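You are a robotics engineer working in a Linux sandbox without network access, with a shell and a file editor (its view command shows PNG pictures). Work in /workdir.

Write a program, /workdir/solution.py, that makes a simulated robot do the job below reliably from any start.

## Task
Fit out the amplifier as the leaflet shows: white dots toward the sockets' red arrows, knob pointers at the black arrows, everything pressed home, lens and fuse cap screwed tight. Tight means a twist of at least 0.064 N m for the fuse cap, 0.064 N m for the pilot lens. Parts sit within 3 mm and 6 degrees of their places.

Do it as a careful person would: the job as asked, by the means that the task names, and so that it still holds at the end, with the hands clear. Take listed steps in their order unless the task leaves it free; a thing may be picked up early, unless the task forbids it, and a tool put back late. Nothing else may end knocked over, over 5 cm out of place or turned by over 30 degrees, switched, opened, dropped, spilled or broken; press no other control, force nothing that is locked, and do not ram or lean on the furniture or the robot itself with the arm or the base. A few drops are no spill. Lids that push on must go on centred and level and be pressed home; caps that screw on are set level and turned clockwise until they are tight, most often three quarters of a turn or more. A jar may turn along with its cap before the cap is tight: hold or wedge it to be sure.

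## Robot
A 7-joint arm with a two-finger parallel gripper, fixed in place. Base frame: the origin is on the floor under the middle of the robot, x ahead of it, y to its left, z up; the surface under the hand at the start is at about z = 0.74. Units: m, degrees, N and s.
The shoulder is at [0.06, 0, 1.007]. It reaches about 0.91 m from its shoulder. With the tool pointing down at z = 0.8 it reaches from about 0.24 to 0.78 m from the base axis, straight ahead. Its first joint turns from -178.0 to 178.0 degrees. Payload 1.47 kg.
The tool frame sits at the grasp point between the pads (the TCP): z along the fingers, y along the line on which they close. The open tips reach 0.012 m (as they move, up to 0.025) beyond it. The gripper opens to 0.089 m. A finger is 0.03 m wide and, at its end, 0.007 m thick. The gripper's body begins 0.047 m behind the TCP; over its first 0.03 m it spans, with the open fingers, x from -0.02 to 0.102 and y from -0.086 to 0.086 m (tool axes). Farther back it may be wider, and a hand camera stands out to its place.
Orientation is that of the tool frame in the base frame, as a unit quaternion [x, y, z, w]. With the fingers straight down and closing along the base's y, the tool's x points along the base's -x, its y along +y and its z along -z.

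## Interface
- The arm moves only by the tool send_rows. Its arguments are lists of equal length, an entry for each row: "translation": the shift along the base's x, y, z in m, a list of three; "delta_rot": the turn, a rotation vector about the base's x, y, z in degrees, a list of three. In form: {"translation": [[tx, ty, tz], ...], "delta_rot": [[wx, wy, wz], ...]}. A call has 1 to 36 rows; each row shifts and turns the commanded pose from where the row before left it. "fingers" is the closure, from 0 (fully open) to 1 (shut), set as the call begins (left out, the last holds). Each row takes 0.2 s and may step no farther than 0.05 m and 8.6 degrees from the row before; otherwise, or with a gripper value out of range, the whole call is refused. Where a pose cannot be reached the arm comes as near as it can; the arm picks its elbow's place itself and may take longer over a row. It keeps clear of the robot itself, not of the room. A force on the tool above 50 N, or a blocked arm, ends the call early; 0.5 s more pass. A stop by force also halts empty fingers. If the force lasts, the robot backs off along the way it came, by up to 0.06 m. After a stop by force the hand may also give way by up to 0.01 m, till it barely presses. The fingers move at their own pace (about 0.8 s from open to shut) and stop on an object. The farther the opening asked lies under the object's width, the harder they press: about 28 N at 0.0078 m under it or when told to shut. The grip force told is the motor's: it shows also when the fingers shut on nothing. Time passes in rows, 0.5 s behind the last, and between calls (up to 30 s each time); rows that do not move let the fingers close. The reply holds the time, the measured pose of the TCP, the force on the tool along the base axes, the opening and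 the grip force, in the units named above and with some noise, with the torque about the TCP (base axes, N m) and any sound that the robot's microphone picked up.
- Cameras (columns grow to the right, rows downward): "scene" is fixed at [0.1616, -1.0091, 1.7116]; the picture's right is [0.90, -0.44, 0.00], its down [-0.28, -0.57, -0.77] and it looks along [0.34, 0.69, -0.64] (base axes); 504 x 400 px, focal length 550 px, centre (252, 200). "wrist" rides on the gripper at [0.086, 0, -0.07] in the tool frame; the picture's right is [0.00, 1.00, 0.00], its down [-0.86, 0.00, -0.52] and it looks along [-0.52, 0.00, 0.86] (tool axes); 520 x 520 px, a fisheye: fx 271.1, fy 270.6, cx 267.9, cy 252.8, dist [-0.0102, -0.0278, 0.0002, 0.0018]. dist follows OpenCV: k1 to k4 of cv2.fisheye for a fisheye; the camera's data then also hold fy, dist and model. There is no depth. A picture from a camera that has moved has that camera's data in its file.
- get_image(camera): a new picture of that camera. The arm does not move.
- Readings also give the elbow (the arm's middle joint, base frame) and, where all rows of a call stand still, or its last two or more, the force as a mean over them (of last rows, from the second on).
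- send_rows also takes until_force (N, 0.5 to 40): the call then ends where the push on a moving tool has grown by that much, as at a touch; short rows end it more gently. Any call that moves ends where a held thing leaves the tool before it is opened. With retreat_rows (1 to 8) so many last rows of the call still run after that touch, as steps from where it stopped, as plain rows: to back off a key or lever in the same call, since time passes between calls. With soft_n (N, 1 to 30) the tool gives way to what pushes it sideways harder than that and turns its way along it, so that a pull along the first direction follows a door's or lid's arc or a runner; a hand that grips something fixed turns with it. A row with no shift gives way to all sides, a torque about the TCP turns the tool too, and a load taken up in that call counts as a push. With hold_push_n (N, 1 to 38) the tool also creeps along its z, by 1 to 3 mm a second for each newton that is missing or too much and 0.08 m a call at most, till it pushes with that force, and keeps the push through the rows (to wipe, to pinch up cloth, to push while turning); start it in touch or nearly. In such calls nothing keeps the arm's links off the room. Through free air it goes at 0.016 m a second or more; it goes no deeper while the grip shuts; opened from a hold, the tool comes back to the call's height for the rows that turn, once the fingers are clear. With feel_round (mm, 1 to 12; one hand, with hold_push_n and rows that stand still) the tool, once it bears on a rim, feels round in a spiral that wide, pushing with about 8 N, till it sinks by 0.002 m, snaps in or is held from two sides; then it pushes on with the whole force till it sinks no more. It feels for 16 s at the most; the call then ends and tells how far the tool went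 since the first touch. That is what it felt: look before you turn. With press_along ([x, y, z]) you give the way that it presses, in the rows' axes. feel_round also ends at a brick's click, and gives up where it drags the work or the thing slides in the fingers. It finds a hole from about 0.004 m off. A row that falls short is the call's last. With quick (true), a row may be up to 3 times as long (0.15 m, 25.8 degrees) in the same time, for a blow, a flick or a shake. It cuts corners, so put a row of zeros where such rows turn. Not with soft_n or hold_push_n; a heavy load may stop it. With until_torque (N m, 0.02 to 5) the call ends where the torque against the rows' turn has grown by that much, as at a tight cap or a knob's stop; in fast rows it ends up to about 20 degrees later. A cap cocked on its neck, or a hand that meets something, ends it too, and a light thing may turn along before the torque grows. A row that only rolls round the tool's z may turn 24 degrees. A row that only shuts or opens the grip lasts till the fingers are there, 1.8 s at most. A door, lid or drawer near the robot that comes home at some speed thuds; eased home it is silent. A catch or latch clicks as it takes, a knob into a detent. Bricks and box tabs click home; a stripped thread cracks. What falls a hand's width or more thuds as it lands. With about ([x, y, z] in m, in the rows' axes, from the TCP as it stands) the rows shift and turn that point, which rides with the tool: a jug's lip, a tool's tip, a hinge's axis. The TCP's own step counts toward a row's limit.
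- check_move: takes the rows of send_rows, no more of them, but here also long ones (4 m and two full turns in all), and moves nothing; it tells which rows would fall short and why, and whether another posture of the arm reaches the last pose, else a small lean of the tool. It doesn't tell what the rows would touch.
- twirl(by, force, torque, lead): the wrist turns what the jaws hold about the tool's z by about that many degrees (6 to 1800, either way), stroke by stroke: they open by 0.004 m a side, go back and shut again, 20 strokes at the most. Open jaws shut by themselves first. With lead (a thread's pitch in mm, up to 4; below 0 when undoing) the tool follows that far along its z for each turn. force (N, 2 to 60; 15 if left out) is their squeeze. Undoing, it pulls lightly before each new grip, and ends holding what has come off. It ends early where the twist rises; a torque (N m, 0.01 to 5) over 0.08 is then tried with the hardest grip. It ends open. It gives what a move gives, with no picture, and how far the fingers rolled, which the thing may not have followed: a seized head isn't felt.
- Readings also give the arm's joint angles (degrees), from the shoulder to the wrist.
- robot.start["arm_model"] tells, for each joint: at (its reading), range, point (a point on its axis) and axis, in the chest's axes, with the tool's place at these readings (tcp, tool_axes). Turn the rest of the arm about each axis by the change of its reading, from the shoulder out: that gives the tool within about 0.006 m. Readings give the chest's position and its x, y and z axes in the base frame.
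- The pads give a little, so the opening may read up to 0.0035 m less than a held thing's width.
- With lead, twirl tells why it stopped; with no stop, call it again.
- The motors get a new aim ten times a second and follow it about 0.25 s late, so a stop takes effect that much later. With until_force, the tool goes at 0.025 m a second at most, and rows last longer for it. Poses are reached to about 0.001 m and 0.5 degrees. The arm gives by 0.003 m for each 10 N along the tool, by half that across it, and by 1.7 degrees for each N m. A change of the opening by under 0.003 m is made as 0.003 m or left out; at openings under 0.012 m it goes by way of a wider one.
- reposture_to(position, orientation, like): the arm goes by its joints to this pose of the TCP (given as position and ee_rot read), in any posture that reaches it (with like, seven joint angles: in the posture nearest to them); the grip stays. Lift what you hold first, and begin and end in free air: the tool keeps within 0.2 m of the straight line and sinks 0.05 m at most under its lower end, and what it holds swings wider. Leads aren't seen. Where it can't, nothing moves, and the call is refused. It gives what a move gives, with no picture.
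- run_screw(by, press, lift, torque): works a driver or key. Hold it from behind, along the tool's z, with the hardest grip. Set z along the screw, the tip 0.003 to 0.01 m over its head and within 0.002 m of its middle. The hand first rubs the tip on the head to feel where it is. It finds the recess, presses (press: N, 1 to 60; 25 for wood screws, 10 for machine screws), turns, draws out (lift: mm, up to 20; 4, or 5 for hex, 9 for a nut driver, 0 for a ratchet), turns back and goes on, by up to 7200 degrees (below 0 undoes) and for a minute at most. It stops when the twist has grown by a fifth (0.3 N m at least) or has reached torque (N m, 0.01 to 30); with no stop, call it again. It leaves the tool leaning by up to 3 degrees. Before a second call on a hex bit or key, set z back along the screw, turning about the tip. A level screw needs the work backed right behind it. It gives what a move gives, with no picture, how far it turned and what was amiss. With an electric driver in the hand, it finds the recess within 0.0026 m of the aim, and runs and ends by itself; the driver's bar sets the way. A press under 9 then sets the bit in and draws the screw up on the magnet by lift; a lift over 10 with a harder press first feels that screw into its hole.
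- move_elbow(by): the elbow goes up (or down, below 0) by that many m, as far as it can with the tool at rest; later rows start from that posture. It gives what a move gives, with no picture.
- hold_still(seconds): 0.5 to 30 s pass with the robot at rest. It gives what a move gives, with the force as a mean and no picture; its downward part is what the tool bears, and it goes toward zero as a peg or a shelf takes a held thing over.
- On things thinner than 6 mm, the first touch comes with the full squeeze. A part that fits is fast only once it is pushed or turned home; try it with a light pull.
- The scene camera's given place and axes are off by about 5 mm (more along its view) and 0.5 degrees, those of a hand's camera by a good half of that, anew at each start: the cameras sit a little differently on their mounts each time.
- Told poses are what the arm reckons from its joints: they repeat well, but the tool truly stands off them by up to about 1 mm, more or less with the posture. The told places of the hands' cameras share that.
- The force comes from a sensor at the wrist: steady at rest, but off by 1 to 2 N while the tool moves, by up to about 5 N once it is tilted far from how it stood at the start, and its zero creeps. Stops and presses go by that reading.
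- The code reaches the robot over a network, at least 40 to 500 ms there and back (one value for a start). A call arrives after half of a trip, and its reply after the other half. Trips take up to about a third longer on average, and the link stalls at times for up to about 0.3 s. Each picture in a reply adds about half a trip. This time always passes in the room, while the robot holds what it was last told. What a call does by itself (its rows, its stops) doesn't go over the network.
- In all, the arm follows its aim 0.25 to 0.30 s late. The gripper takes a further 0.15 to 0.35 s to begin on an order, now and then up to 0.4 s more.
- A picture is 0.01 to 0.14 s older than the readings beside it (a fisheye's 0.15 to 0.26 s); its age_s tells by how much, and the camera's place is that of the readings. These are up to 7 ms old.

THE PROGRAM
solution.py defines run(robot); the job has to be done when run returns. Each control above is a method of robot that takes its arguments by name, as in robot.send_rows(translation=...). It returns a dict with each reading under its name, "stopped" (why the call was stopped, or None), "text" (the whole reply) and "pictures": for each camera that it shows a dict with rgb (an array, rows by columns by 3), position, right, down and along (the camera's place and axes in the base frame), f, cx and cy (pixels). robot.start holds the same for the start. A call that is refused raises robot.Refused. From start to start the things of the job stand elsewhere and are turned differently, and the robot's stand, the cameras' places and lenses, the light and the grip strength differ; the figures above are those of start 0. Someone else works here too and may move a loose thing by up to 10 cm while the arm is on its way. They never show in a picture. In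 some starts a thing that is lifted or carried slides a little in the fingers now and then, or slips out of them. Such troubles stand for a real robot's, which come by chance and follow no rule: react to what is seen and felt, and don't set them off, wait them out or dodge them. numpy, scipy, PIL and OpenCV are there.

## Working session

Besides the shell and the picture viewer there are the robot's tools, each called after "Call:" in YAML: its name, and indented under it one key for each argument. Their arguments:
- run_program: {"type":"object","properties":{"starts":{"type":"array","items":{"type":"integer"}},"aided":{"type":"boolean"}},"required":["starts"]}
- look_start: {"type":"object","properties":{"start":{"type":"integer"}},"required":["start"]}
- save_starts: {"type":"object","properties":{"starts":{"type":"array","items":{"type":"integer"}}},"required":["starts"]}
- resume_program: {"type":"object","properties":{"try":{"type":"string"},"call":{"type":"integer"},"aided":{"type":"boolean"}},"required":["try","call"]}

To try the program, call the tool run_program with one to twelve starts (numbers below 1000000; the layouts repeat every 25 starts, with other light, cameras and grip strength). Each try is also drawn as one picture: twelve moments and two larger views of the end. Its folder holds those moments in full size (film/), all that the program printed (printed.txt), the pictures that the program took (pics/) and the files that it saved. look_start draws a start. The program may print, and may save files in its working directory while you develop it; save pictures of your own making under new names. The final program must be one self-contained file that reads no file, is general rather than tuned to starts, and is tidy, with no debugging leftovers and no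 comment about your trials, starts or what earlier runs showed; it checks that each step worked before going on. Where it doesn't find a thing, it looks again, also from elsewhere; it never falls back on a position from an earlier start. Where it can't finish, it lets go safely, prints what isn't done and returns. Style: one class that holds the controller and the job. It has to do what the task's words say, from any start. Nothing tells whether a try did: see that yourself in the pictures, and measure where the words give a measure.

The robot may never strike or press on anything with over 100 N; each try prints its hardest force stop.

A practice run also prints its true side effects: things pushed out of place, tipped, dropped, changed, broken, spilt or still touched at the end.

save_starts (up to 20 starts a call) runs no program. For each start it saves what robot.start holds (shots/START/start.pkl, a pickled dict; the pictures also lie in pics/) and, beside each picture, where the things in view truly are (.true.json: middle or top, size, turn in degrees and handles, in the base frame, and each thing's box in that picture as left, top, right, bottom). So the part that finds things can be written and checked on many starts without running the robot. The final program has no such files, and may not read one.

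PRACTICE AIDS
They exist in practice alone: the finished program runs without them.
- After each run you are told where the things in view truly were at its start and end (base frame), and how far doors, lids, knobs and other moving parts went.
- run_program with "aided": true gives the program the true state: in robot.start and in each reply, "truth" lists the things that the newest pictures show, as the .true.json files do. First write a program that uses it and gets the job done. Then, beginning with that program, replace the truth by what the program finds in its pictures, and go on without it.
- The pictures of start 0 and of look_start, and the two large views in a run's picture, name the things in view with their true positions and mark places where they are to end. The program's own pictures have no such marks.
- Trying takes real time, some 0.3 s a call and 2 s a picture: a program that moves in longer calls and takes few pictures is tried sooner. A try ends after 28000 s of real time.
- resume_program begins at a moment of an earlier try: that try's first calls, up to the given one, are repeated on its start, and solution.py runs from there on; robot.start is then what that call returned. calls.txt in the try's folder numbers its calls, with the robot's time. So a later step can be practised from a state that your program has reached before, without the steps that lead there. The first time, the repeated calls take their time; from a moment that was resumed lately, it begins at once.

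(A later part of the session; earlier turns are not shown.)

```bash
cd /workdir && cat src/50_see.py
```

```text
    # ------------------------------------------------------------------------------ finding parts

    def read(self, view):
        """Adds to a view how much each pixel speaks for each material, its edges, and how far it sees freely."""
        if hasattr(view, "votes"):
            return view
        ground = self.backdrop(view)
        smooth = cv2.GaussianBlur(view.rgb, (0, 0), 0.6)
        near = (view.depth > 0) & (view.depth < (2000 if view.dist is None else 500))
        table, board = ground == 0, ground == 1
        for pixels, tint in ((board & near, (0.61, 0.51, 0.43)), (table & near, 1)):
            if pixels.sum() > 4000:
                tints = smooth[pixels][::5]
                brightness = tints.sum(1)
                low, high = np.percentile(brightness, (45, 80))
                self.white = tints[(brightness >= low) & (brightness <= high)].mean(0) / tint
        colour = cv2.transform(np.log(smooth / np.float32(self.white) / 1.04 + 0.04), TO_COLOUR)
        likely = likelihoods(colour, board & near, (smooth.max(2) > 250) & (smooth.min(2) > 200))
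        view.bare = np.float32(table & (likely["table"] > 20))

        # On the plain table, faint edges and anything with much shading may be those of polished metal.
        contrast = colour * np.float32([1, 2.5, 2.5])
        dx, dy = (cv2.Sobel(contrast, cv2.CV_32F, *order, scale=0.125) for order in ((1, 0), (0, 1)))
        gain = cv2.blur(np.float32(1 + 1.65 * table), (3, 3))
        view.slopes = np.dstack([(dx * dx).sum(2), 2 * (dx * dy).sum(2), (dy * dy).sum(2), gain])
        shading = np.hypot(*(cv2.GaussianBlur(slope[..., 0], (0, 0), 1.2) for slope in (dx, dy)))
        dull = 1 - table * (1 - 1 / (1 + (cv2.GaussianBlur(shading, (0, 0), 2) / 0.018) ** 4))

        behind = np.zeros(ground.shape, np.float32)
        for index, (_, _, names) in enumerate(BACKDROPS):
            region = cv2.dilate((ground == index).astype(np.uint8), np.ones((5, 5)))
            behind = np.maximum(behind, region * np.max([likely[name] for name in names], 0))
        view.votes = np.float32([
            likely[name] / (likely[name] + behind * (dull if name == "metal" else 1) + 5 * (name != "any")) - 0.3
            for name in MATERIALS])
        unknown = ground == len(BACKDROPS)  # against an unknown backdrop only the vivid colours tell anything
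        view.votes[:3, unknown], view.votes[3:, unknown] = np.maximum(view.votes[:3, unknown], 0), 0
        return view

    def backdrop(self, view):
        """Adds to a view how far each pixel sees into the empty kit; tells which of the backdrops it shows there."""
        groups = [placed(self.amp if on_chassis else self.bench, solids) for on_chassis, solids, _ in BACKDROPS]
        groups.append(placed(self.bench, SURROUNDINGS))
        view.rays = pixel_rays(view, 2)
        depth, which = cast(view.pose[:3, 3], view.rays, [solid for solids in groups for solid in solids])
        group = np.repeat([*range(len(groups)), len(BACKDROPS)], [len(solids) for solids in groups] + [1])[which]
        view.free = view.depth = enlarge(depth, view) * view.mask
        return enlarge(group.astype(np.uint8), view)

    def hide(self, views, part):
        """Keeps the pixels that show other parts from counting for this one, unless it is well in front of them."""
        solids = self.part_solids(part)
        if part and part.kind is FUSE:
            solids += placed(self.amp, CHASSIS[1:] + FITTINGS)  # their small glints look much like it
        for view in views:
            depth = cast(view.pose[:3, 3], self.read(view).rays, solids)[0]
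            view.free = np.minimum(view.depth, enlarge(depth, view) - 28)

    @staticmethod
    def evidence(kind, poses, view):
        """How much a view speaks for each pose of a part, and how much it could at best."""
        eye = view.pose[:3, 3]
        if kind.round:
            poses = along(poses[:, :3, 3], poses[:, :3, 2], eye - middle(kind, poses))
        sight = unit(np.einsum("nij,ni->nj", poses[:, :3, :3], eye - middle(kind, poses)))

        def locate(points):
            world = apply(poses, points).astype(np.float32)
            pixels = project(view, world)
            return pixels, sample(view.free, pixels) > np.linalg.norm(world - eye, axis=-1) - 8

        spots, edges = kind.spots, kind.edges
        pixels, seen = locate(spots[:, :3])
        weight = spots[:, 6] * np.where(spots[:, 3:6].any(1), np.maximum(sight @ spots[:, 3:6].T, 0), 1)
        if kind is GUARD:
            ray = apply(invert(poses), eye)[:, None] - spots[:, :3]
            cross = spots[:, :2] + ray[..., :2] * ((100 - spots[:, 2]) / np.maximum(ray[..., 2], 1e-3))[..., None]
            weight *= (spots[:, 2] > 99) | (np.abs(cross) > (68, 22)).any(-1)
        pixels[..., 1] += spots[:, 7] * view.votes.shape[1]
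        score = (seen * weight * sample(view.votes.reshape(-1, view.votes.shape[2]), pixels)).sum(1)
        possible = 0.7 * (weight * (0.25 + 0.75 * seen)).sum(1)

        pixels, seen = locate(edges[:, :3])
        tangent = project(view, apply(poses, edges[:, :3] + edges[:, 3:6])) - pixels
        facing = np.clip(5 * np.maximum(sight @ edges[:, 6:9].T, sight @ edges[:, 9:12].T), 0, 1)
        length = 4 * facing * edges[:, 12] * np.sqrt(np.maximum(1 - (sight @ edges[:, 3:6].T) ** 2, 0))
        tx, ty = np.moveaxis(unit(tangent), -1, 0)
        slopes = sample(view.slopes, pixels)
        across = np.sqrt(np.maximum(slopes[..., 0] * ty * ty - slopes[..., 1] * tx * ty + slopes[..., 2] * tx * tx, 0))
        if kind.name == "shield":
            across *= slopes[..., 3]
        score += (seen * length * (across / (across + 0.08) - 0.25)).sum(1)
        return score, possible + 0.5 * (length * (0.25 + 0.75 * seen)).sum(1)

    def rate(self, kind, poses, views, support):
        """The evidence for poses of a part, less a forfeit where it would float or sink into its support."""
        score, upright = np.zeros(len(poses)), (lean(poses[:, :3, 2]) < 30) & (kind.standing is not None)
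        for looks, which in ((kind.standing, upright), (kind, ~upright)):
            if which.any():
                found, possible = np.sum([self.evidence(looks, poses[which], view) for view in views], 0)
                score[which] = found / (possible + 1)
        score -= upright * (0.1 + lean(poses[:, :3, 2]) / 100)
        if kind is FUSE:  # it can hardly rest aslant, and many a glint would pass for it if it could
            score -= np.abs(np.sin(np.radians(2 * lean(poses[:, :3, 2])))) / 2
        if support:
            resting = along(poses[:, :3, 3], poses[:, :3, 2], -Z) if kind.round else poses
            gaps = distance(apply(resting, kind.skin), support, 5.0)
            upper = kind.skin[:, 2] > kind.height / 2
            low, high = gaps[:, ~upper].min(1), gaps[:, upper].min(1)
            forfeit = (6 * np.maximum(-gaps.min(1) - 0.7, 0)
                       + 2 * np.abs(np.minimum(low, high)) + 0.5 * np.abs(np.maximum(low, high)))
            score -= forfeit / 250
            if kind.round:
                centre = middle(kind, poses)
                raised = centre[:, 2] - self.ground(centre) - kind.radius
                stands = lean(poses[:, :3, 2]) < 20
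                if kind.keyed:
                    stands &= np.linalg.norm(poses[:, None, :3, 3] - self.seats(), axis=2).min(1) < 25
                score -= 0.008 * np.clip(raised - 4, 0, 20) * ~stands
        return score

    def refine(self, kind, at, views, support, spread, rounds=12):
        """Improves a pose by random search; the spread is that of shifts along and turns about its own axes."""
        rng, half = np.random.default_rng(0), pose(kind.height / 2 * Z)
        mean, root, best = np.zeros(6), np.diag(np.asarray(spread, float)), (-np.inf, at)
        for _ in range(rounds):
            noise = rng.standard_normal((24, 6))
            steps = mean + np.vstack([noise, -noise, np.zeros(6)]) @ root.T
            poses = at @ half @ pose(steps[:, :3]) @ turn(steps[:, 3:]) @ invert(half)
            scores = self.rate(kind, poses, views, support)
            order = np.argsort(-scores)[:10]
            if scores[order[0]] > best[0]:
                best = scores[order[0]], poses[order[0]]
            offsets = steps[order] - mean
            values, vectors = np.linalg.eigh(0.3 * root @ root.T + 0.06 * offsets.T @ offsets)
            mean, root = steps[order].mean(0), vectors * np.sqrt(np.maximum(values, 0))
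        return best

    def support(self, part):
        """What a part could rest on."""
        fixed = placed(self.bench, GROUND + HOLDERS + BEHIND_LEAFLET) + placed(self.amp, CHASSIS + FITTINGS)
        return fixed + self.part_solids(part)

    def ground(self, points):
        """The height of the table, the board or the chassis under points."""
        kit, amp = apply(invert(self.bench), points), apply(invert(self.amp), points)
        on_board = (np.abs(kit[..., 0] - 40) < 150) & (np.abs(kit[..., 1]) < 350)
        on_amp = (np.abs(amp[..., 0]) < 95) & (np.abs(amp[..., 1]) < 160)
        return self.bench[2, 3] + np.select([on_amp, on_board], [PLATE, BOARD], TABLE)

    def guesses(self, kind, spot):
        """Rough poses of a part whose key colour shows at a spot."""
        floor = np.array([spot[0], spot[1], self.ground(spot)])
        if kind is GUARD:
            yaw, x, z = grid(np.arange(0, 360, 12), np.arange(-36, 37, 12), (-40, -27, -14))
            lies = turn(X, 90) @ turn(Z, np.array([0, 16, -16, 90])), turn(X, np.array([180]))
            poses = turn(Z, yaw) @ pose(np.stack([x, -z, 0 * x], -1)) @ resting(kind, np.concatenate(lies))[:, None]
            return pose(floor) @ poses.reshape(-1, 4, 4)
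        coloured = kind.spots[:, 7] == MATERIALS.index(kind.key)
        key = np.average(kind.spots[coloured, 2], weights=kind.spots[coloured, 6])
        if kind.height > 40:
            slides = (-16, -8, 0, 8, 16) if kind.key in ("blue", "metal") else (0,)
            yaw, tilt, slide = grid(np.arange(0, 360, 12), (90,), slides)
        else:
            tilts = (30, 90) if kind is KNOB else (30, 90, 135, 165)
            yaw, tilt, slide = grid(np.arange(0, 360, 20), tilts, (kind.height / 2 - key,))
        lying = pose(floor + kind.radius * Z) @ turn(Z, yaw) @ turn(Y, tilt) @ pose(-(key + slide)[:, None] * Z)
        x, y = grid((-6, 0, 6), (-6, 0, 6))
        return np.concatenate([lying, pose(floor + np.stack([x, y, 0 * x], -1))])

    def spots(self, kind, views, centre, reach):
        """Places within reach of the centre where the views show a part's key colour."""
        step = 3
        points = plan_view(pose(centre) @ pose(rot=self.bench[:3, :3]), reach[0], reach[1], step)
        points[..., 2] = self.ground(points) + kind.show
        beside = (points[..., 2] < PLATE - 20 + kind.show) | (max(reach) < 200)
        total, weights, found = 0, 0.05, []
        for view in views:
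            pixels, away = project(view, points), view.pose[:3, 3] - points
            span = np.linalg.norm(away, axis=-1)
            weight = (sample(view.free, pixels) > span - 8) * (away[..., 2] / span) ** 6 * (300 / span) ** 2
            votes = view.votes[[MATERIALS.index(kind.key), -1]]
            total, weights = total + weight[..., None] * sample(np.dstack(votes), pixels), weights + weight
        shares = total / weights[..., None]
        blurred = cv2.GaussianBlur(shares, (0, 0), min(kind.radius, 40) / 2.2 / step)
        if kind is SHIELD.standing:
            blurred = cv2.GaussianBlur(shares, (0, 0), 0.8) - 2 * blurred - 0.6
        for strength in cv2.split(blurred):
            peaks = (strength == cv2.dilate(strength, np.ones((7, 7)))) & (strength > -0.2) & (weights > 0.1) & beside
            found.append(points[peaks][np.argsort(-strength[peaks])])
        return np.vstack([found[0][:6 + 3 * kind.count], found[1][:8 * (kind.height < 40)]])

    def detect(self, part, views, centre, reach, refuted=()):
        """The best pose for a part within reach of the centre, and how well the views bear it out."""
        kind, support, rough = part.kind, self.support(part), []
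        self.hide(views, part)
        stand = self.stand(kind)
        if kind is FUSE and part.failed and (part.at is None or np.linalg.norm((part.at - stand)[:3, 3]) > 12):
            refuted = [*refuted, middle(kind, stand)]  # its empty stand looks much like the full one
        likely = [at for at in (part.last if part.at is None else part.at, stand) if at is not None
                  and np.abs(apply(invert(pose(centre, self.bench[:3, :3])), middle(kind, at))[:2] / reach).max() < 1]
        if kind.standing:
            likely += [upturned(kind, at) for at in likely]
            likely += [pose(spot - kind.height * Z) for spot in self.spots(kind.standing, views, centre, reach)]
        guesses = [self.guesses(kind, spot) for spot in self.spots(kind, views, centre, reach)]
        for poses in guesses + [at[None] for at in likely]:
            near = self.nearest(views, middle(kind, poses[0]))
            scores = self.rate(kind, poses, near, None) + 0.2 * (len(poses) == 1)
            for _ in range(3):
                index = scores.argmax()
                rough.append((scores[index], poses[index], near))
                scores[poses[:, :3, 2] @ poses[index, :3, 2] > 0.75] = -9
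        over_table = placed(self.bench, [box(*TABLE_TOP, 700, 1000)])
        rough = [(score, at, near) for score, at, near in rough if distance(middle(kind, at)[None], over_table)[0] < 0
                 and all(np.linalg.norm(middle(kind, at) - place) > 35 for place in refuted)]
        rough.sort(key=lambda guess: -guess[0])
        spread = [3, 3, 6 if kind.height > 40 else 3] + [8, 8, 12 * (kind is GUARD)]
        fits = [(*self.refine(kind, at, near, support, spread, 8), near)
                for score, at, near in rough[:12] if score > -1]
        board = placed(self.bench, GROUND[1:])
        fits.sort(key=lambda fit: distance(middle(kind, fit[1])[None], board, 200)[0] / 1200 - fit[0])
        fits = [fit for fit in fits if np.linalg.norm(middle(kind, fit[1]) - middle(kind, fits[0][1])) < 60]
        fits = [self.polish(kind, at, near, support) for _, at, near in fits[:2 if kind.round else 5]]
        return max(fits, key=lambda fit: fit[0], default=(0, None))

    def stand(self, kind):
        """The pose of the guard or the fuse in its stand on the board."""
        return self.bench @ STANDS[kind.name] if kind.name in STANDS else None

    def seats(self):
        """Where a valve's foot can stand: in the rings on the board and in the sockets."""
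        return np.vstack([apply(self.bench, [(x, y, BOARD + 1) for x, y in RINGS]),
                          apply(self.amp, [(x, y, VALVE_FOOT) for x, y in SOCKETS])])

    def polish(self, kind, at, views, support):
        """The best pose near a rough one; a part that seems to stand is taken to stand straight."""
        for size in (5.0, 2.0, 1.0)[kind.round:]:
            score, at = self.refine(kind, at, views, support, size * np.array([1, 1, 1, 3, 3, 3 * (kind is GUARD)]), 14)
        stand = self.stand(kind)
        if stand is not None and np.linalg.norm(middle(kind, at) - middle(kind, stand)) < 12 and lean(at[:3, 2]) < 20:
            return score, stand
        seats = self.seats()
        apart = np.linalg.norm(seats - at[:3, 3], axis=1)
        if kind.keyed and lean(at[:3, 2]) < 30 and apart.min() < 25:
            return score + 0.08, pose(seats[apart.argmin()])  # a standing valve shows less of its colour
        on_head = kind in (SHIELD, KNOB, CAP) and lean(at[:3, 2]) > 140
        if on_head or (kind.round and lean(at[:3, 2]) < 40):
            foot = middle(kind, at) * [1, 1, 0]
            foot[2] = self.ground(foot) + kind.keyed
            plumb = along(foot, Z, at[:3, 0])
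            plumb = upturned(kind, plumb) if on_head else plumb
            plumb_score, plumb = self.refine(kind, plumb, views, support, [1.5, 1.5, 0, 0, 0, 0])
            foot[:2] = plumb[:2, 3]
            rim = self.ground(foot + (kind.radius - 2) * level(np.arange(0.0, 360, 30)))
            allowance = 0.2 if self.on_open_ground(kind, foot, support) else 0.07
            if plumb_score > score - allowance and rim.max() < foot[2] + 1:
                return plumb_score, plumb
        return score, at

    @staticmethod
    def on_open_ground(kind, foot, support):
        """Tells whether a part that stands there has nothing but level ground round its foot."""
        ring = foot + (kind.radius + 3) * level(np.arange(0.0, 360, 30))
        return np.abs(distance(ring + 3 * Z, support) - 3).max() < 0.5

    @staticmethod
    def nearest(views, point):
        """The views that show a point best."""
        def merit(view):
            away = view.pose[:3, 3] - point
            span = np.linalg.norm(away)
            ring = point + 20 * level(np.arange(0.0, 360, 60)) + 10 * Z
            return (sample(view.depth, project(view, ring)) > span - 45).mean() * away[2] / span ** 2
        ranked = sorted(views, key=merit, reverse=True)
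        return [view for view in ranked[:3] if merit(view) >= 0.25 * merit(ranked[0])]

    def survey(self, stations, sought=None):
        """Looks over the bench and takes stock of what lies there, but for the sought part; gives the views."""
        solids, views = self.solids() + placed(self.bench, [box(-500, 500, -600, 600, 600, 855)]), []
        for x, y in stations:
            try:
                views.append(self.look(apply(self.bench, (x, y, BOARD)), 310, solids))
            except RuntimeError:
                continue
        if len(views) < 4:
            raise RuntimeError("the bench can't be looked over")
        self.take_stock(views, sought)
        return views

    def check_rings(self, views, loose):
        """Finds the valves that stand in the rings on the board."""
        self.hide(views, None)
        for x, y in RINGS:
            at = self.bench @ pose((x, y, BOARD + 1))
            near = self.nearest(views, at[:3, 3])
            rated = [(self.refine(kind, at, near, None, (1, 1, 0, 0, 0, 0), 4)[0], kind)
                     for kind in KINDS if kind.keyed]
            quality, kind = max(rated, key=lambda pair: pair[0])
            for part in [part for part in loose if part.kind is kind and part.at is None and quality > 0.56][:1]:
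                part.at, part.quality = at, quality

    def take_stock(self, views, sought=None):
        """The fuse is too small for these views; it is looked for in its stand from close by."""
        loose = [part for part in self.parts if not part.fitted and part.kind is not FUSE and part is not sought]
        for part in loose:
            part.at, part.last = None, part.at
        self.check_rings(views, loose)
        for (centre, reach), least in zip(REGIONS, (0.25, 0.4)):
            for part in loose:
                if part.at is None:
                    quality, at = self.detect(part, views, apply(self.bench, centre), reach)
                    part.at, part.quality = at if quality > least else None, quality
        x0, x1, y0, _ = TABLE_TOP
        x, y = grid(np.arange(x0 + 110, x1 - 100, 30), np.arange(y0 + 110, 520, 30))
        spots = apply(self.bench, np.stack([x, y, TABLE + 0 * x], -1))
        discs = spots[:, None] + np.vstack([radius * level(np.arange(0.0, 360, 15)) for radius in (15, 30, 45, 60)])
        bare = np.max([sample(view.bare * view.mask, project(view, discs)) for view in views], 0)
        self.bare = spots[bare.mean(1) > 0.97]
```

```bash
cd /workdir && cat src/55_marks.py src/20_kit.py; cat t_st.py
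```

```text
    def inspect(self, part):
        """Looks at a loose part from two sides and corrects its pose; gives the views, or None if it isn't there."""
        kind = part.kind
        for _ in range(3):
            target, solids, reach = middle(kind, part.at), self.solids(), 140 + kind.height / 2
            aslant = (kind.keyed or kind is FUSE) and lean(part.at[:3, 2]) < 20
            try:
                views = [self.look(target, reach, solids, 0.7 * aslant * unit(target * [1, 1, 0]) - Z)]
                views.append(self.look(target, reach, solids, apart_from=views))
            except RuntimeError:
                return None
            quality, at = self.detect(part, views, target, (15 + kind.height / 2,) * 2)
            if quality < kind.least:
                quality, at = self.detect(part, views, target, (150, 150))
            if quality < kind.least:
                return None
            swapped = kind is KNOB and at[:3, 2] @ part.at[:3, 2] < -0.5
            part.at, part.quality = upturned(kind, at) if swapped else at, quality
            if np.linalg.norm(middle(kind, at) - target) < 40:
                return views
        return None

    def candidates(self, part):
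        """The poses in which a loose part may be found: its last one, then those that surveys show, best first."""
        if part.at is not None:
            yield part.at
        refuted = []
        for stations in SURVEYS:
            part.at = None
            views = self.survey(stations, part)
            for _ in range(5):
                part.at = None
                fits = [self.detect(part, views, apply(self.bench, centre), reach, refuted)
                        for centre, reach in REGIONS]
                quality, at = max(fits, key=lambda fit: fit[0])
                if quality < 0.15:
                    break
                refuted.append(middle(part.kind, at))
                yield at

    def locate(self, part):
        """Finds a loose part and its neighbours from close by; searches the bench if it is gone."""
        for part.at in self.candidates(part):
            views = self.inspect(part)
            if views:
                self.follow_neighbours(part, views)
                return views
        part.at = None
        raise RuntimeError(f"the {part.kind.name} wasn't found")

    def follow_neighbours(self, part, views):
        for other in self.parts:
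            if other is not part and other.at is not None and not other.fitted and other.kind is not FUSE:
                centre = middle(other.kind, other.at)
                reach = 50 + (other.kind.height + part.kind.height) / 2
                if np.linalg.norm(centre - middle(part.kind, part.at)) < reach:
                    quality, at = self.detect(other, views, centre, (40, 40))
                    if quality > other.kind.least and np.linalg.norm(middle(other.kind, at) - centre) < 50:
                        other.at = at

    def dot_in(self, view, part):
        """The heading of a standing valve's white dot, if the view shows it, and the heading that it is seen from."""
        at = along(part.at[:3, 3], part.at[:3, 2], view.pose[:3, 3] - part.at[:3, 3])
        shifts = np.arange(-2.5, 2.51, 0.1)
        scores = self.rate(part.kind.collar, at @ pose(np.outer(shifts, Y)), [self.read(view)], None)
        at = at @ pose(np.average(shifts, weights=np.exp(40 * (scores - scores.max()))) * Y)
        at = along(at[:3, 3], at[:3, 2], view.pose[:3, 3] - at[:3, 3])
        height, angle = np.meshgrid(np.arange(10, 36.1, 0.4), np.arange(-75, 75.1, 1.5), indexing="ij")
        pixels = project(view, apply(at, 15.5 * level(angle) + height[..., None] * Z))
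        band = sample(view.rgb / np.float32(self.white), pixels).min(2)
        y, x = np.mgrid[-11:12, -11:12] * 0.4
        disc, ring = np.hypot(x, y) < 2.2, (np.hypot(x, y) > 3.7) & (np.hypot(x, y) < 4.6)
        inner = cv2.erode(band, disc.astype(np.uint8))
        outer = cv2.filter2D(band, -1, np.float32(ring / ring.sum()))
        contrast = (inner - outer) / (outer + 0.15) * (np.abs(height - part.kind.dot) < 4) * (np.abs(angle) < 58)
        i, j = np.unravel_index(contrast.argmax(), contrast.shape)
        facing = heading(at[:3, 0])
        if contrast[i, j] < 0.25:
            return None, facing
        near = np.hypot(height - height[i, j], (angle - angle[i, j]) * 0.27) < 4.2
        weight = np.clip(band - (inner[i, j] + outer[i, j]) / 2, 0, inner[i, j] - outer[i, j]) * near
        return facing + np.average(angle, weights=weight), facing

    def look_for_dot(self, part, side):
        """Looks at a standing valve from a heading, and gives what dot_in does."""
        target = apply(part.at, part.kind.dot * Z) + 15 * level(side)
        return self.dot_in(self.look(target, 150, self.solids(), -level(side) - 1.1 * Z, aims=WIDE_AIMS), part)

    def find_dot(self, part):
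        """Looks round a standing valve and turns its pose so that x points to its dot; tells whether that was seen."""
        foot, headings, seen, sightings = part.at[:3, 3], np.arange(0, 360, 10), [], []
        side = heading(self.shoulder - foot)
        for _ in range(7):
            dot, facing = self.look_for_dot(part, side)
            if dot is not None:
                sightings.append((abs(wrap(dot - facing)), dot))
                if abs(wrap(dot - facing)) < 28 or abs(wrap(dot - side)) < 8:
                    break
            seen += [facing, side]
            unseen = np.abs(wrap(headings[:, None] - np.array(seen))).min(1)
            side = dot if dot is not None else headings[np.minimum(unseen, 90).argmax()]
        if sightings:
            part.at = along(foot, part.at[:3, 2], level(min(sightings)[1]))
        return bool(sightings)

    def end_is_closed(self, end):
        """Looks at an end of a shield, given as a pose with z outward, for the lid with its small hole."""
        view = self.look(end[:3, 3], 150, self.solids(), -end[:3, 2] - 0.8 * Z, aims=WIDE_AIMS)
        x, y = grid(np.arange(-5, 5.1, 0.5), np.arange(-5, 5.1, 0.5))
        circles = np.array([2.4, 4.5, 7.2, 9.5])[:, None, None] * level(np.arange(0.0, 360, 15))
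        circles = circles + np.stack([x, y, 0 * x], -1)[:, None, None]
        logs = np.log(sample(view.rgb, project(view, apply(end, circles))) + 10)
        core, inner, outer, face = np.moveaxis(logs @ TO_COLOUR.T * [1, 3, 3], 1, 0)
        step = np.percentile(((outer - inner) * unit((outer - inner).mean(1, keepdims=True))).sum(2), 20, axis=1)
        ratio = (step / (np.linalg.norm([inner - core, face - outer], axis=3).sum(0).mean(1) + 0.04)).max()
        return ratio > 0.6

    def find_open_end(self, shield):
        """Turns a shield's pose so that its foot is the open end."""
        ends = [shield.at @ pose(SHIELD.height * Z), shield.at @ turn(X, 180)]
        outlook = [distance(apply(end, 30 * Z)[None] + 20 * Z, self.solids(shield))[0]
                   + 30 * end[:3, 2] @ (3 * Z + unit((self.shoulder - end[:3, 3]) * [1, 1, 0])) for end in ends]
        which = np.argmax(outlook)
        if self.end_is_closed(ends[which]) == bool(which):
            shield.at = upturned(SHIELD, shield.at)

    @staticmethod
    def pointer_in(view, at):
        """The heading of the dark line on a standing knob, if the view shows it."""
        top, grey = apply(at, KNOB.height * Z), view.rgb.sum(2)
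        along_line, across = np.arange(3, 8.6, 0.25), np.arange(-2.4, 2.41, 0.1)
        strip = along_line[:, None, None] * X + across[:, None] * Y
        frames = pose(top) @ turn(Z, np.arange(0, 360, 5))
        shades = sample(grey, project(view, apply(frames, strip.reshape(-1, 3)))).reshape(len(frames), *strip.shape[:2])
        light = np.median(shades)
        best = shades[..., np.abs(across) < 1].mean((1, 2)).argmin()
        if shades[best].min(1).mean() > 0.8 * light:
            return None
        frame = frames[best]
        for _ in range(3):
            shade = sample(grey, project(view, apply(frame, strip)))
            dark = np.maximum(0.8 * np.percentile(shade, 75, axis=1) + 0.2 * shade.min(1) - shade.T, 0)
            slope, offset = np.polyfit(along_line, across @ dark / (dark.sum(0) + 1e-6), 1)
            frame = frame @ pose(offset * Y) @ turn(Z, np.degrees(np.arctan(slope)))
        return heading(frame[:3, 0])

    def find_pointer(self, knob, views):
        """Turns the pose of a standing knob so that x is its pointer; with no pointer on top it stands on its head."""
        at = pose(middle(KNOB, knob.at) - KNOB.height / 2 * Z)
        pointers = [level(angle) for angle in (self.pointer_in(view, at) for view in views) if angle is not None]
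        knob.at = along(at[:3, 3], Z, sum(pointers)) if pointers else upturned(KNOB, at)

    def check_chassis(self):
        """Measures the chassis's place anew, since it stands loose."""
        view = self.look(apply(self.amp, (-55, 0, PLATE)), 215, self.solids())
        try:
            amp = self.register([view], self.amp)[0]
        except RuntimeError:
            yaws = heading(self.amp[:, 0]) + np.arange(-20, 21, 2)
            rough = self.match_chassis(view, self.amp[:2, 3], 120, yaws, 2)[1]
            amp = self.register([view], pose(self.amp[2, 3] * Z) @ rough)[0]
        amp[2, 3] = self.amp[2, 3]
        for part in self.parts:
            if part.fitted:
                part.at = amp @ invert(self.amp) @ part.at
        self.amp = amp

# ---------------------------------------------------------------------------------- the kit

TABLE, BOARD, PLATE, SOCKET_TOP = 740.0, 748.0, 804.0, 818.6
PANEL = (-90.05, -44.2, -153.0, 153.0)
SOCKETS = [(62, -32), (62, 32), (-8, 125), (-8, 62), (-8, -46), (-8, -100)]
BUSHES = [(-8, -11), (-8, -135)]
SHAFTS = [(-64, 120), (-64, 65), (-64, 10)]
LAMP, HOLDER = (-64, -55), (-64, -118)
RINGS = [(60, 225), (60, 300), (135, 225), (-10, -225), (60, -225), (135, -225)]
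POSTS = [(13, -305), (137, -305)]
FUSE_STAND = (-75, -210)
STANDS = {"guard": pose((75, -305, BOARD)), "fuse": pose((*FUSE_STAND, BOARD + 1))}
VALVE_FOOT = 805.5

GROUND = [box(-1500, 1500, -1500, 1500, 600, TABLE), box(-110, 190, -350, 350, 700, BOARD)]
HOLDERS = ([cylinder(x, y, 14.5, BOARD, 762) for x, y in RINGS] + [cylinder(x, y, 7.5, BOARD, 774) for x, y in POSTS]
           + [cylinder(*FUSE_STAND, 7.5, BOARD, 760)])
CHASSIS = [box(-95, 95, -160, 160, BOARD, PLATE),
           box(50, 76, 75, 147, PLATE, 871), box(50, 76, -147, -75, PLATE, 871),
           box(37, 89, 83, 139, PLATE, 863), box(37, 89, -139, -83, PLATE, 863)]
FITTINGS = ([cylinder(x, y, 17.3, PLATE, SOCKET_TOP) for x, y in SOCKETS]
            + [cylinder(x, y, 7.5, PLATE, 817) for x, y in BUSHES]
            + [cylinder(x, y, 3.2, PLATE, 821) for x, y in SHAFTS]
            + [cylinder(*LAMP, 6.5, PLATE, 819), cylinder(*HOLDER, 6.5, PLATE, 824)])
LEAFLET_FACE = pose((321, -267, 867)) @ turn(Y, 35.8)
LEAFLET = [(LEAFLET_FACE, np.array([10, 229, 165])), box(300, 412, -496, -38, TABLE, 850)]
BEHIND_LEAFLET = [(LEAFLET_FACE @ pose(42 * X), np.array([42, 222, 165]))]
SHIRT = [cylinder(320, 130, 92, TABLE, 812), cylinder(245, 160, 44, TABLE, 775), cylinder(320, 55, 46, TABLE, 790)]
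CHART = [(pose((-22, 735, 867)) @ turn(Z, 180) @ turn(Y, 35.8), np.array([10, 212, 165])),
         box(-113, -1, 527, 943, TABLE, 850)]
SURROUNDINGS = LEAFLET + SHIRT + CHART + [box(110, 360, 570, 950, TABLE, 830)]
LABEL = box(-108, -93, 238, 344, BOARD, BOARD + 0.3)
LEADS = box(105, 420, 392, 640, TABLE, TABLE + 4)
TABLE_TOP = (-365, 425, -605, 900)
REGIONS = [((20, 0, 0), (360, 590)), ((0, 0, 0), (95, 160))]  # where parts are sought: round the chassis and on it
SURVEYS = [[(-110, 0), (-110, 290), (160, 290), (170, 0), (150, -280), (-110, -280)],
           [(-200, 130), (-170, 430), (120, 430), (200, 140), (130, -140), (60, -430), (-200, -410), (-200, -140)]]

from off import *
def states(run):
    S=[]
    with open(run+'/state.pkl','rb') as g:
        while True:
            try: S.append(pickle.load(g))
            except EOFError: return S
def at_call(run,n=1e9):
    j=restore(run);s=[x for x in states(run) if x['n']<=n][-1]
    for a in ('amp','bench','eye','bare','white'): setattr(j,a,s[a])
    for p,d in zip(j.parts,s['parts']): vars(p).update(d)
    return j
def last_views(run,j,n=1e9,k=2):
    return [view_of(j,x) for x in load_views(run) if x[0]<=n][-k:]
if __name__=='__main__':
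    ims=[]
    for a in sys.argv[1].split(','):
        r,n=a.split(':');run='runs/'+r;j=at_call(run,int(n))
        for v in last_views(run,j,int(n),int(sys.argv[2]) if len(sys.argv)>2 else 1):
            im=label(v.rgb,'%s #%d'%(r[4:],v.n))
            for p in j.parts:
                if p.at is not None and not p.fitted:
                    for q in project(v,apply(p.at,p.kind.skin)): cv2.circle(im,(int(q[0]),int(q[1])),0,(0,255,0),-1)
            ims.append(im[:440])
    save(tile(ims,3))
```

```bash
cd /workdir && grep -nE "^[<>!MTP]" runs/036_start127/log.txt | grep -E "survey|knob" | cut -c1-420 | head -24; python t_st.py 036_start144:319,036_start144:333,036_start144:305 1
```

```text
21:> survey . call 23
38:< survey . gua[  75 -305]0.69 cap[ 35 263]0.76 pre[ 34 337]0.81 pre[ 76 195]0.79 rec[ 156 -167]0.70 shi[156 285]0.83 shi[-50 309]0.80 kno[-27 238]0.80 kno[-82 246]0.51 kno[354 455]0.67 pow[ -24 -251]0.77 pow[ 139 -108]0.72 fus[ -48 -310]0.68 len[ -38 -382]0.55 fus[ -75 -210]0.00 cpu31
1266:> put_in knob [-64. 120. 806.] 15 8 call 1176
1274:< plan_fit knob hop(1.3/0.3 final) lean 0>0 end K[-64. 120. 814.] pitch 0  
1275:> take knob hop(1.3/0.3 final) call 1184
1294:> align knob [-63.9 120.2 835.4] call 1200
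1297:MOVED pointer knob [-63.6 120.3 817. ] tilt 0 yaw -90.0 call 1203
1315:> put_in knob [-64.  65. 806.] 15 8 call 1219
1323:< plan_fit knob hop(1.5/0.5 final) lean 0>0 end K[-64.  65. 814.] pitch 0  
1324:> take knob hop(1.5/0.5 final) call 1227
1344:> align knob [-63.7  65.3 835.9] call 1244
1348:MOVED pointer knob [-63.7  65.3 817. ] tilt 0 yaw -91.0 call 1248
1365:> put_in knob [-64.  10. 806.] 15 8 call 1263
1371:< plan_hop knob hop(inf/0.0 final) lean 96>0 end K[-195. -284.  748.] pitch 0  cpu8
1372:< plan_escape knob hop(inf/0.0 rest) lean 126>60 end K[-195. -284.  759.] pitch 30  
1373:> make_room knob call 1269
1374:> nudge knob call 1269
1381:< plan_hop knob hop(inf/0.0 final) lean 111>0 end K[-195. -284.  748.] pitch 0  cpu8
1382:< plan_escape knob hop(inf/0.0 rest) lean 141>60 end K[-195. -284.  759.] pitch 30  
1383:> make_room knob call 1275
1384:> nudge knob call 1275
1392:< plan_hop knob hop(inf/0.0 final) lean 107>0 end K[-195. -284.  748.] pitch 0  cpu6
1393:< plan_escape knob hop(inf/0.0 rest) lean 137>60 end K[-195. -284.  759.] pitch 30  cpu3
1394:> make_room knob call 1282
```

View /workdir/tmp/a.png

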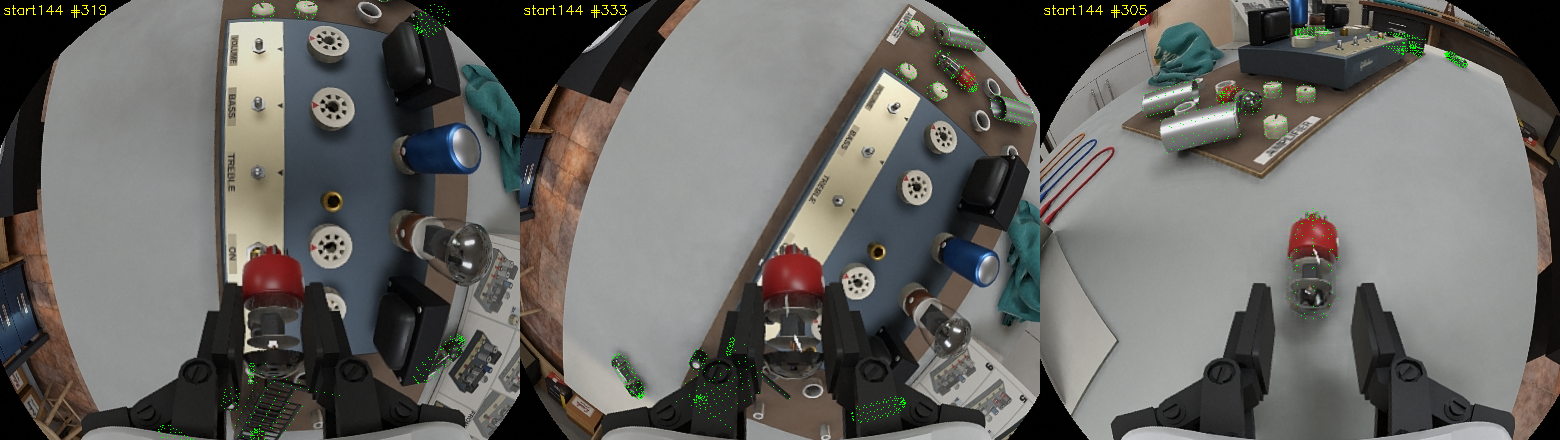

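```bash
cd /workdir && sed -n 21,48p runs/036_start127/log.txt | cut -c1-150; sed -n 1365,1372p runs/036_start127/log.txt | cut -c1-200; python t_st.py 036_start127:1269 2; cp tmp/a.png tmp/b.png; python t_st.py 036_start127:45 6
```

```text
> survey . call 23
   #24 t48 swing K[ 14.  16. 924.] q[ 1 21 -1 97  0 62 44] dq1 
   #25 t50 swing K[  20.   16. 1023.] q[ 1 11 -2 97  0 62 44] dq2 
   #26 t53 swing K[-141.   53.  966.] q[ 12 -14   0 134 -19  56  82] dq0 
   #28 pic5 wrist
   #29 t56 swing K[-173.  291.  967.] q[ 36  -9   3 131 -14  46  48] dq3 
   #31 pic6 wrist
   #32 t60 swing K[106. 259. 966.] q[ 18  35   2  74   3  55 -12] dq2 
   #34 pic7 wrist
   #35 t63 swing K[107.  -1. 966.] q[-2 25  0 89  1 49 -2] dq1 
   #37 pic8 wrist
   #38 t67 swing K[  97. -247.  966.] q[-21  35   0  73  -2  55   9] dq1 
   #40 pic9 wrist
   #41 t70 swing K[  98. -247. 1026.] q[-21  30  -1  74  -2  54   9] dq0 
   #42 t73 swing K[-162. -250. 1007.] q[-33 -14  -2 133   2  40  -6] dq2 
   #43 t74 swing K[-164. -249.  966.] q[-33 -10  -2 133   2  40  -6] dq2 
   #45 pic10 wrist
< survey . gua[  75 -305]0.69 cap[ 35 263]0.76 pre[ 34 337]0.81 pre[ 76 195]0.79 rec[ 156 -167]0.70 shi[156 285]0.83 shi[-50 309]0.80 kno[-27 238]0.80
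   #46 t107 swing K[-109.  -31.  927.] q[-14  -9   3 138  18  40 -53] dq3 
   #48 pic11 wrist
< check_chassis  [614.5 -20.4   0. ] 0.12 
> put_in rectifier [ 62.  -32.  805.5] 13 7 call 48
   #49 t111 swing K[ 112. -201.  924.] q[-22  38   0  76  17  52 -61] dq1 
   #50 t112 swing K[ 103. -198.  866.] q[-22  42   0  77  17  51 -61] dq0 
   #52 pic12 wrist
   #53 t114 swing K[ 112. -201.  925.] q[-22  38   0  76  16  52 -61] dq0 
   #54 t117 swing K[ 121. -163.  877.] q[-12  42   0  76 -18  51 -60] dq0 
   #56 pic13 wrist
> put_in knob [-64.  10. 806.] 15 8 call 1263
   #1264 t2310 swing K[244. 381. 841.] q[23 78  1 36 42 20  4] dq2 
   #1266 pic145 wrist
   #1267 t2315 swing K[255. 353. 823.] q[  20   80    5   35   58   18 -104] dq6 
   #1269 pic146 wrist
< locate . K[329.4 424.6 752.5] tilt 97 head -98.4 q0.50 TRUE d[-447.5 -124.2    0.5] tilt 28 yaw 21.0 ft [0.739, 0.767] 
< plan_hop knob hop(inf/0.0 final) lean 96>0 end K[-195. -284.  748.] pitch 0  cpu8
< plan_escape knob hop(inf/0.0 rest) lean 126>60 end K[-195. -284.  759.] pitch 30  
```

View /workdir/tmp/b.png

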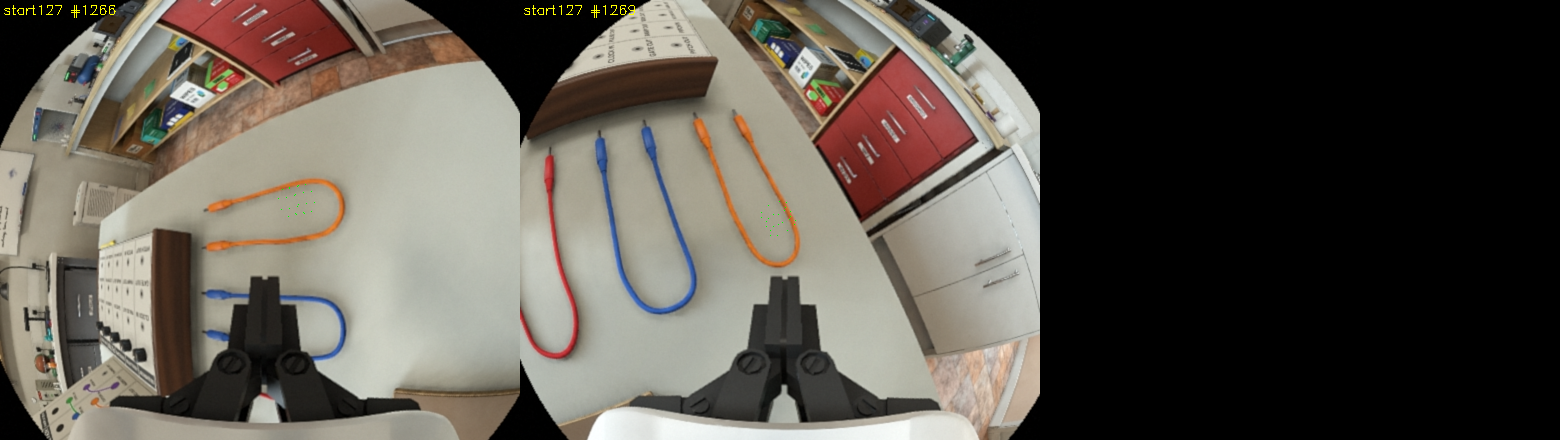

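View /workdir/tmp/a.png

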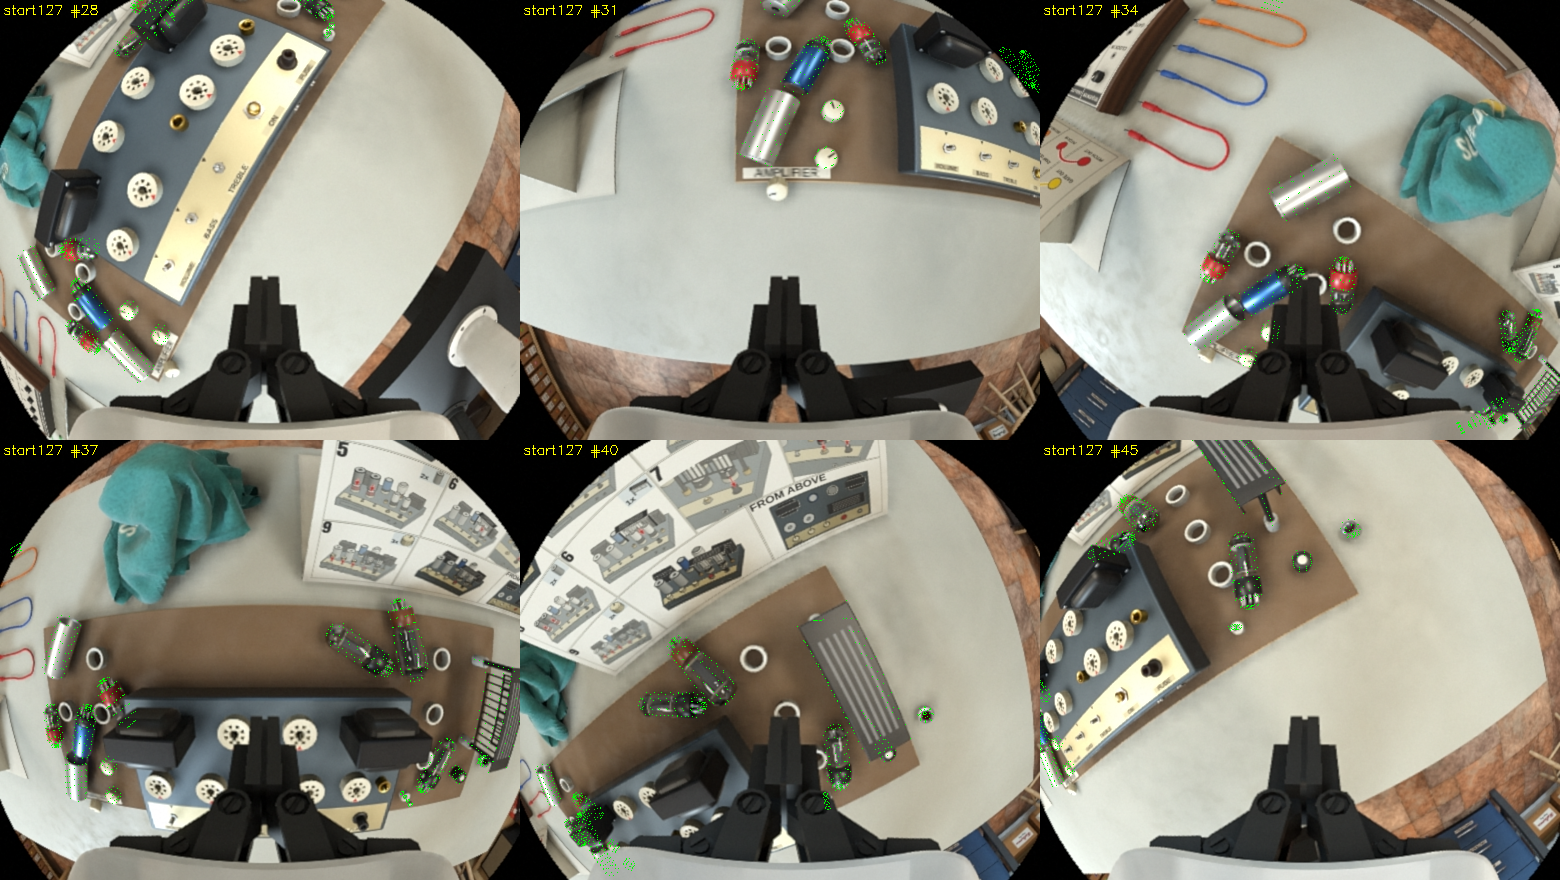

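```bash
cd /workdir && grep -nE "^[<>!TP]" runs/036_start144/log.txt | grep -vE "check_chassis|dot_in" | cut -c1-170 | tail -90 | head -16; echo; sed -n 592,606p runs/036_start144/log.txt | cut -c1-200; echo; grep -nE "^[<>!TPM]" runs/036_start137/log.txt | grep -vE "check_chassis|dot_in" | cut -c1-170 | sed -n '/screw_on lens/,/screw_on fuse/p' | head -70
```

```text
1423:! put_in the fingers missed the shield
1424:> recover call 1303
1431:> put_in shield [ -8.  62. 805.] 72 8 call 1310
1437:< locate . K[ 128.4 -376.9  759.5] tilt 90 head 178.3 q0.51 TRUE d[-135.8  503.1   83. ] tilt 0 yaw -25.0 ft [0.804, 0.882] 
1440:< end_is_closed False  
1441:> nudge shield call 1320
1442:< plan_nudge [ 104.2 -392.   806.7] [ 0. 28. -0.]
1455:< locate . K[ 126.6 -378.1  759.9] tilt 89 head -179.4 q0.67 TRUE d[-134.   504.2   82.6] tilt 0 yaw -25.0 ft [0.804, 0.882] 
1458:< end_is_closed False  
1459:< plan_hop shiel hop(11.1/0.0 rest) lean 59>60 end K[-195.  405.  759.] pitch 149  
1460:> take shiel hop(11.1/0.0 rest) call 1337
1465:< confirm True  
1470:! take the fingers missed the shield
1471:! put_in the fingers missed the shield
1472:> recover call 1346
1479:> put_in shield [ -8.  62. 805.] 72 8 call 1353

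< locate . K[-193.2  405.6  755.2] tilt 93 head -95.5 q0.81 TRUE d[-1.6  0.2 -0.7] tilt 93 yaw 167.0 ft [0.735, 0.775] 
< plan_hop pream hop(4.2/0.0 final) lean 62>30 end K[134. 225. 784.] pitch 30  
> take pream hop(4.2/0.0 rest) call 543
   #544 t962 send_ K[-195.5  416.7  902.8] F[ 0.2 -0.6 -0.3] w36.4/0 {'until_force': 10} 
   #545 t965 send_ K[-195.5  416.9  948.4] F[ 0.  -0.8 -0.2] w36.4/0 {'until_force': 10} 
   #546 t969 send_ K[-195.5  416.8  993.1] F[ 0.3 -1.  -0.3] w36.4/0 {'until_force': 10} 
! travel no clear way for the arm
! take no clear way for the arm
! put_in no clear way for the arm
> recover call 546
   #548 t972 send_ K[-195.9  416.6 1023.7] F[ 0.1 -0.6 -0.4] w36.4/0 {'until_force': 15} 
   #549 t974 swing K[-24.  55. 927.] q[ -1  20  -1  96 -15  72 125] dq1 
   #551 pic100 wrist
< check_chassis  [ 615.3 -120.5    0.5] -0.13 
> put_in preamp valve [ -8.  125.  805.5] 13 7 call 551

905:> screw_on lens [-64. -55. 807.] 12 5.20 call 805
910:< locate . K[ -75.8 -311.   757.5] tilt 0 head -1.2 q0.66 TRUE d[-0.6  0.  -0.8] tilt 0 yaw -90.0 ft [0.748, 0.767] cpu2
911:< plan_screw lens hop(13.1/11.3 final) lean 15>15 end K[-64. -55. 816.] pitch 15 50.0 
912:> take lens hop(13.1/11.3 final) call 811
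916:< confirm True  
926:< lower  above 5.5 
945:! screw_on the lens didn't catch its thread
946:> recover call 842
952:< lower  above -0.1 
955:< lay_aside   
961:MOVED pilot lens [-194.2  375.4  749.7] tilt 0 yaw -29.0 call 856
963:> screw_on lens [-64. -55. 807.] 12 5.20 call 856
969:< locate . K[-194.7  373.9  749.5] tilt 0 head -0.0 q0.57 TRUE d[0.2 1.2 0.2] tilt 0 yaw -29.0 ft [0.74, 0.759] 
970:< plan_screw lens hop(16.0/14.2 final) lean 15>15 end K[-64. -55. 816.] pitch 15 50.0 
971:> take lens hop(16.0/14.2 final) call 863
976:< confirm True  
986:< lower  above 5.3 
1001:! screw_on the lens didn't catch its thread
1002:> recover call 891
1008:< lower  above -0.2 
1011:< lay_aside   
1018:> screw_on lens [-64. -55. 807.] 12 5.20 call 905
1025:< locate . K[-195.   374.4  749.5] tilt 0 head 0.2 q0.57 TRUE d[-0.2  1.1  0.2] tilt 0 yaw -43.0 ft [0.74, 0.759] 
1026:> nudge lens call 913
1027:< plan_nudge None None
1028:< plan_screw lens hop(19.0/17.2 final) lean 15>15 end K[-64. -55. 816.] pitch 15 50.0 
1029:> take lens hop(19.0/17.2 final) call 913
1034:< confirm True  
1044:< lower  above 5.2 
1059:! screw_on the lens didn't catch its thread
1060:> recover call 941
1066:< lower  above -0.1 
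1069:< lay_aside   
1076:> screw_on lens [-64. -55. 807.] 12 5.20 call 955
1083:< locate . K[-194.6  375.4  749.5] tilt 0 head -29.9 q0.56 TRUE d[-0.6  0.2  0.2] tilt 0 yaw -59.0 ft [0.74, 0.759] 
1084:> nudge lens call 963
1085:< plan_nudge None None
1086:< plan_screw lens hop(22.1/20.3 final) lean 15>15 end K[-64. -55. 816.] pitch 15 50.0 
1087:> take lens hop(22.1/20.3 final) call 963
1092:< confirm True  
1102:< lower  above 5.4 
1192:TIGHT 0.118
1199:< press 0.20 set() 
1203:MOVED pilot lens [-64.6 -53.8 816.7] tilt 0 yaw 146.0 call 1098
1205:> screw_on fuse cap [ -64. -118.  818.] 22 5.60 call 1098
```

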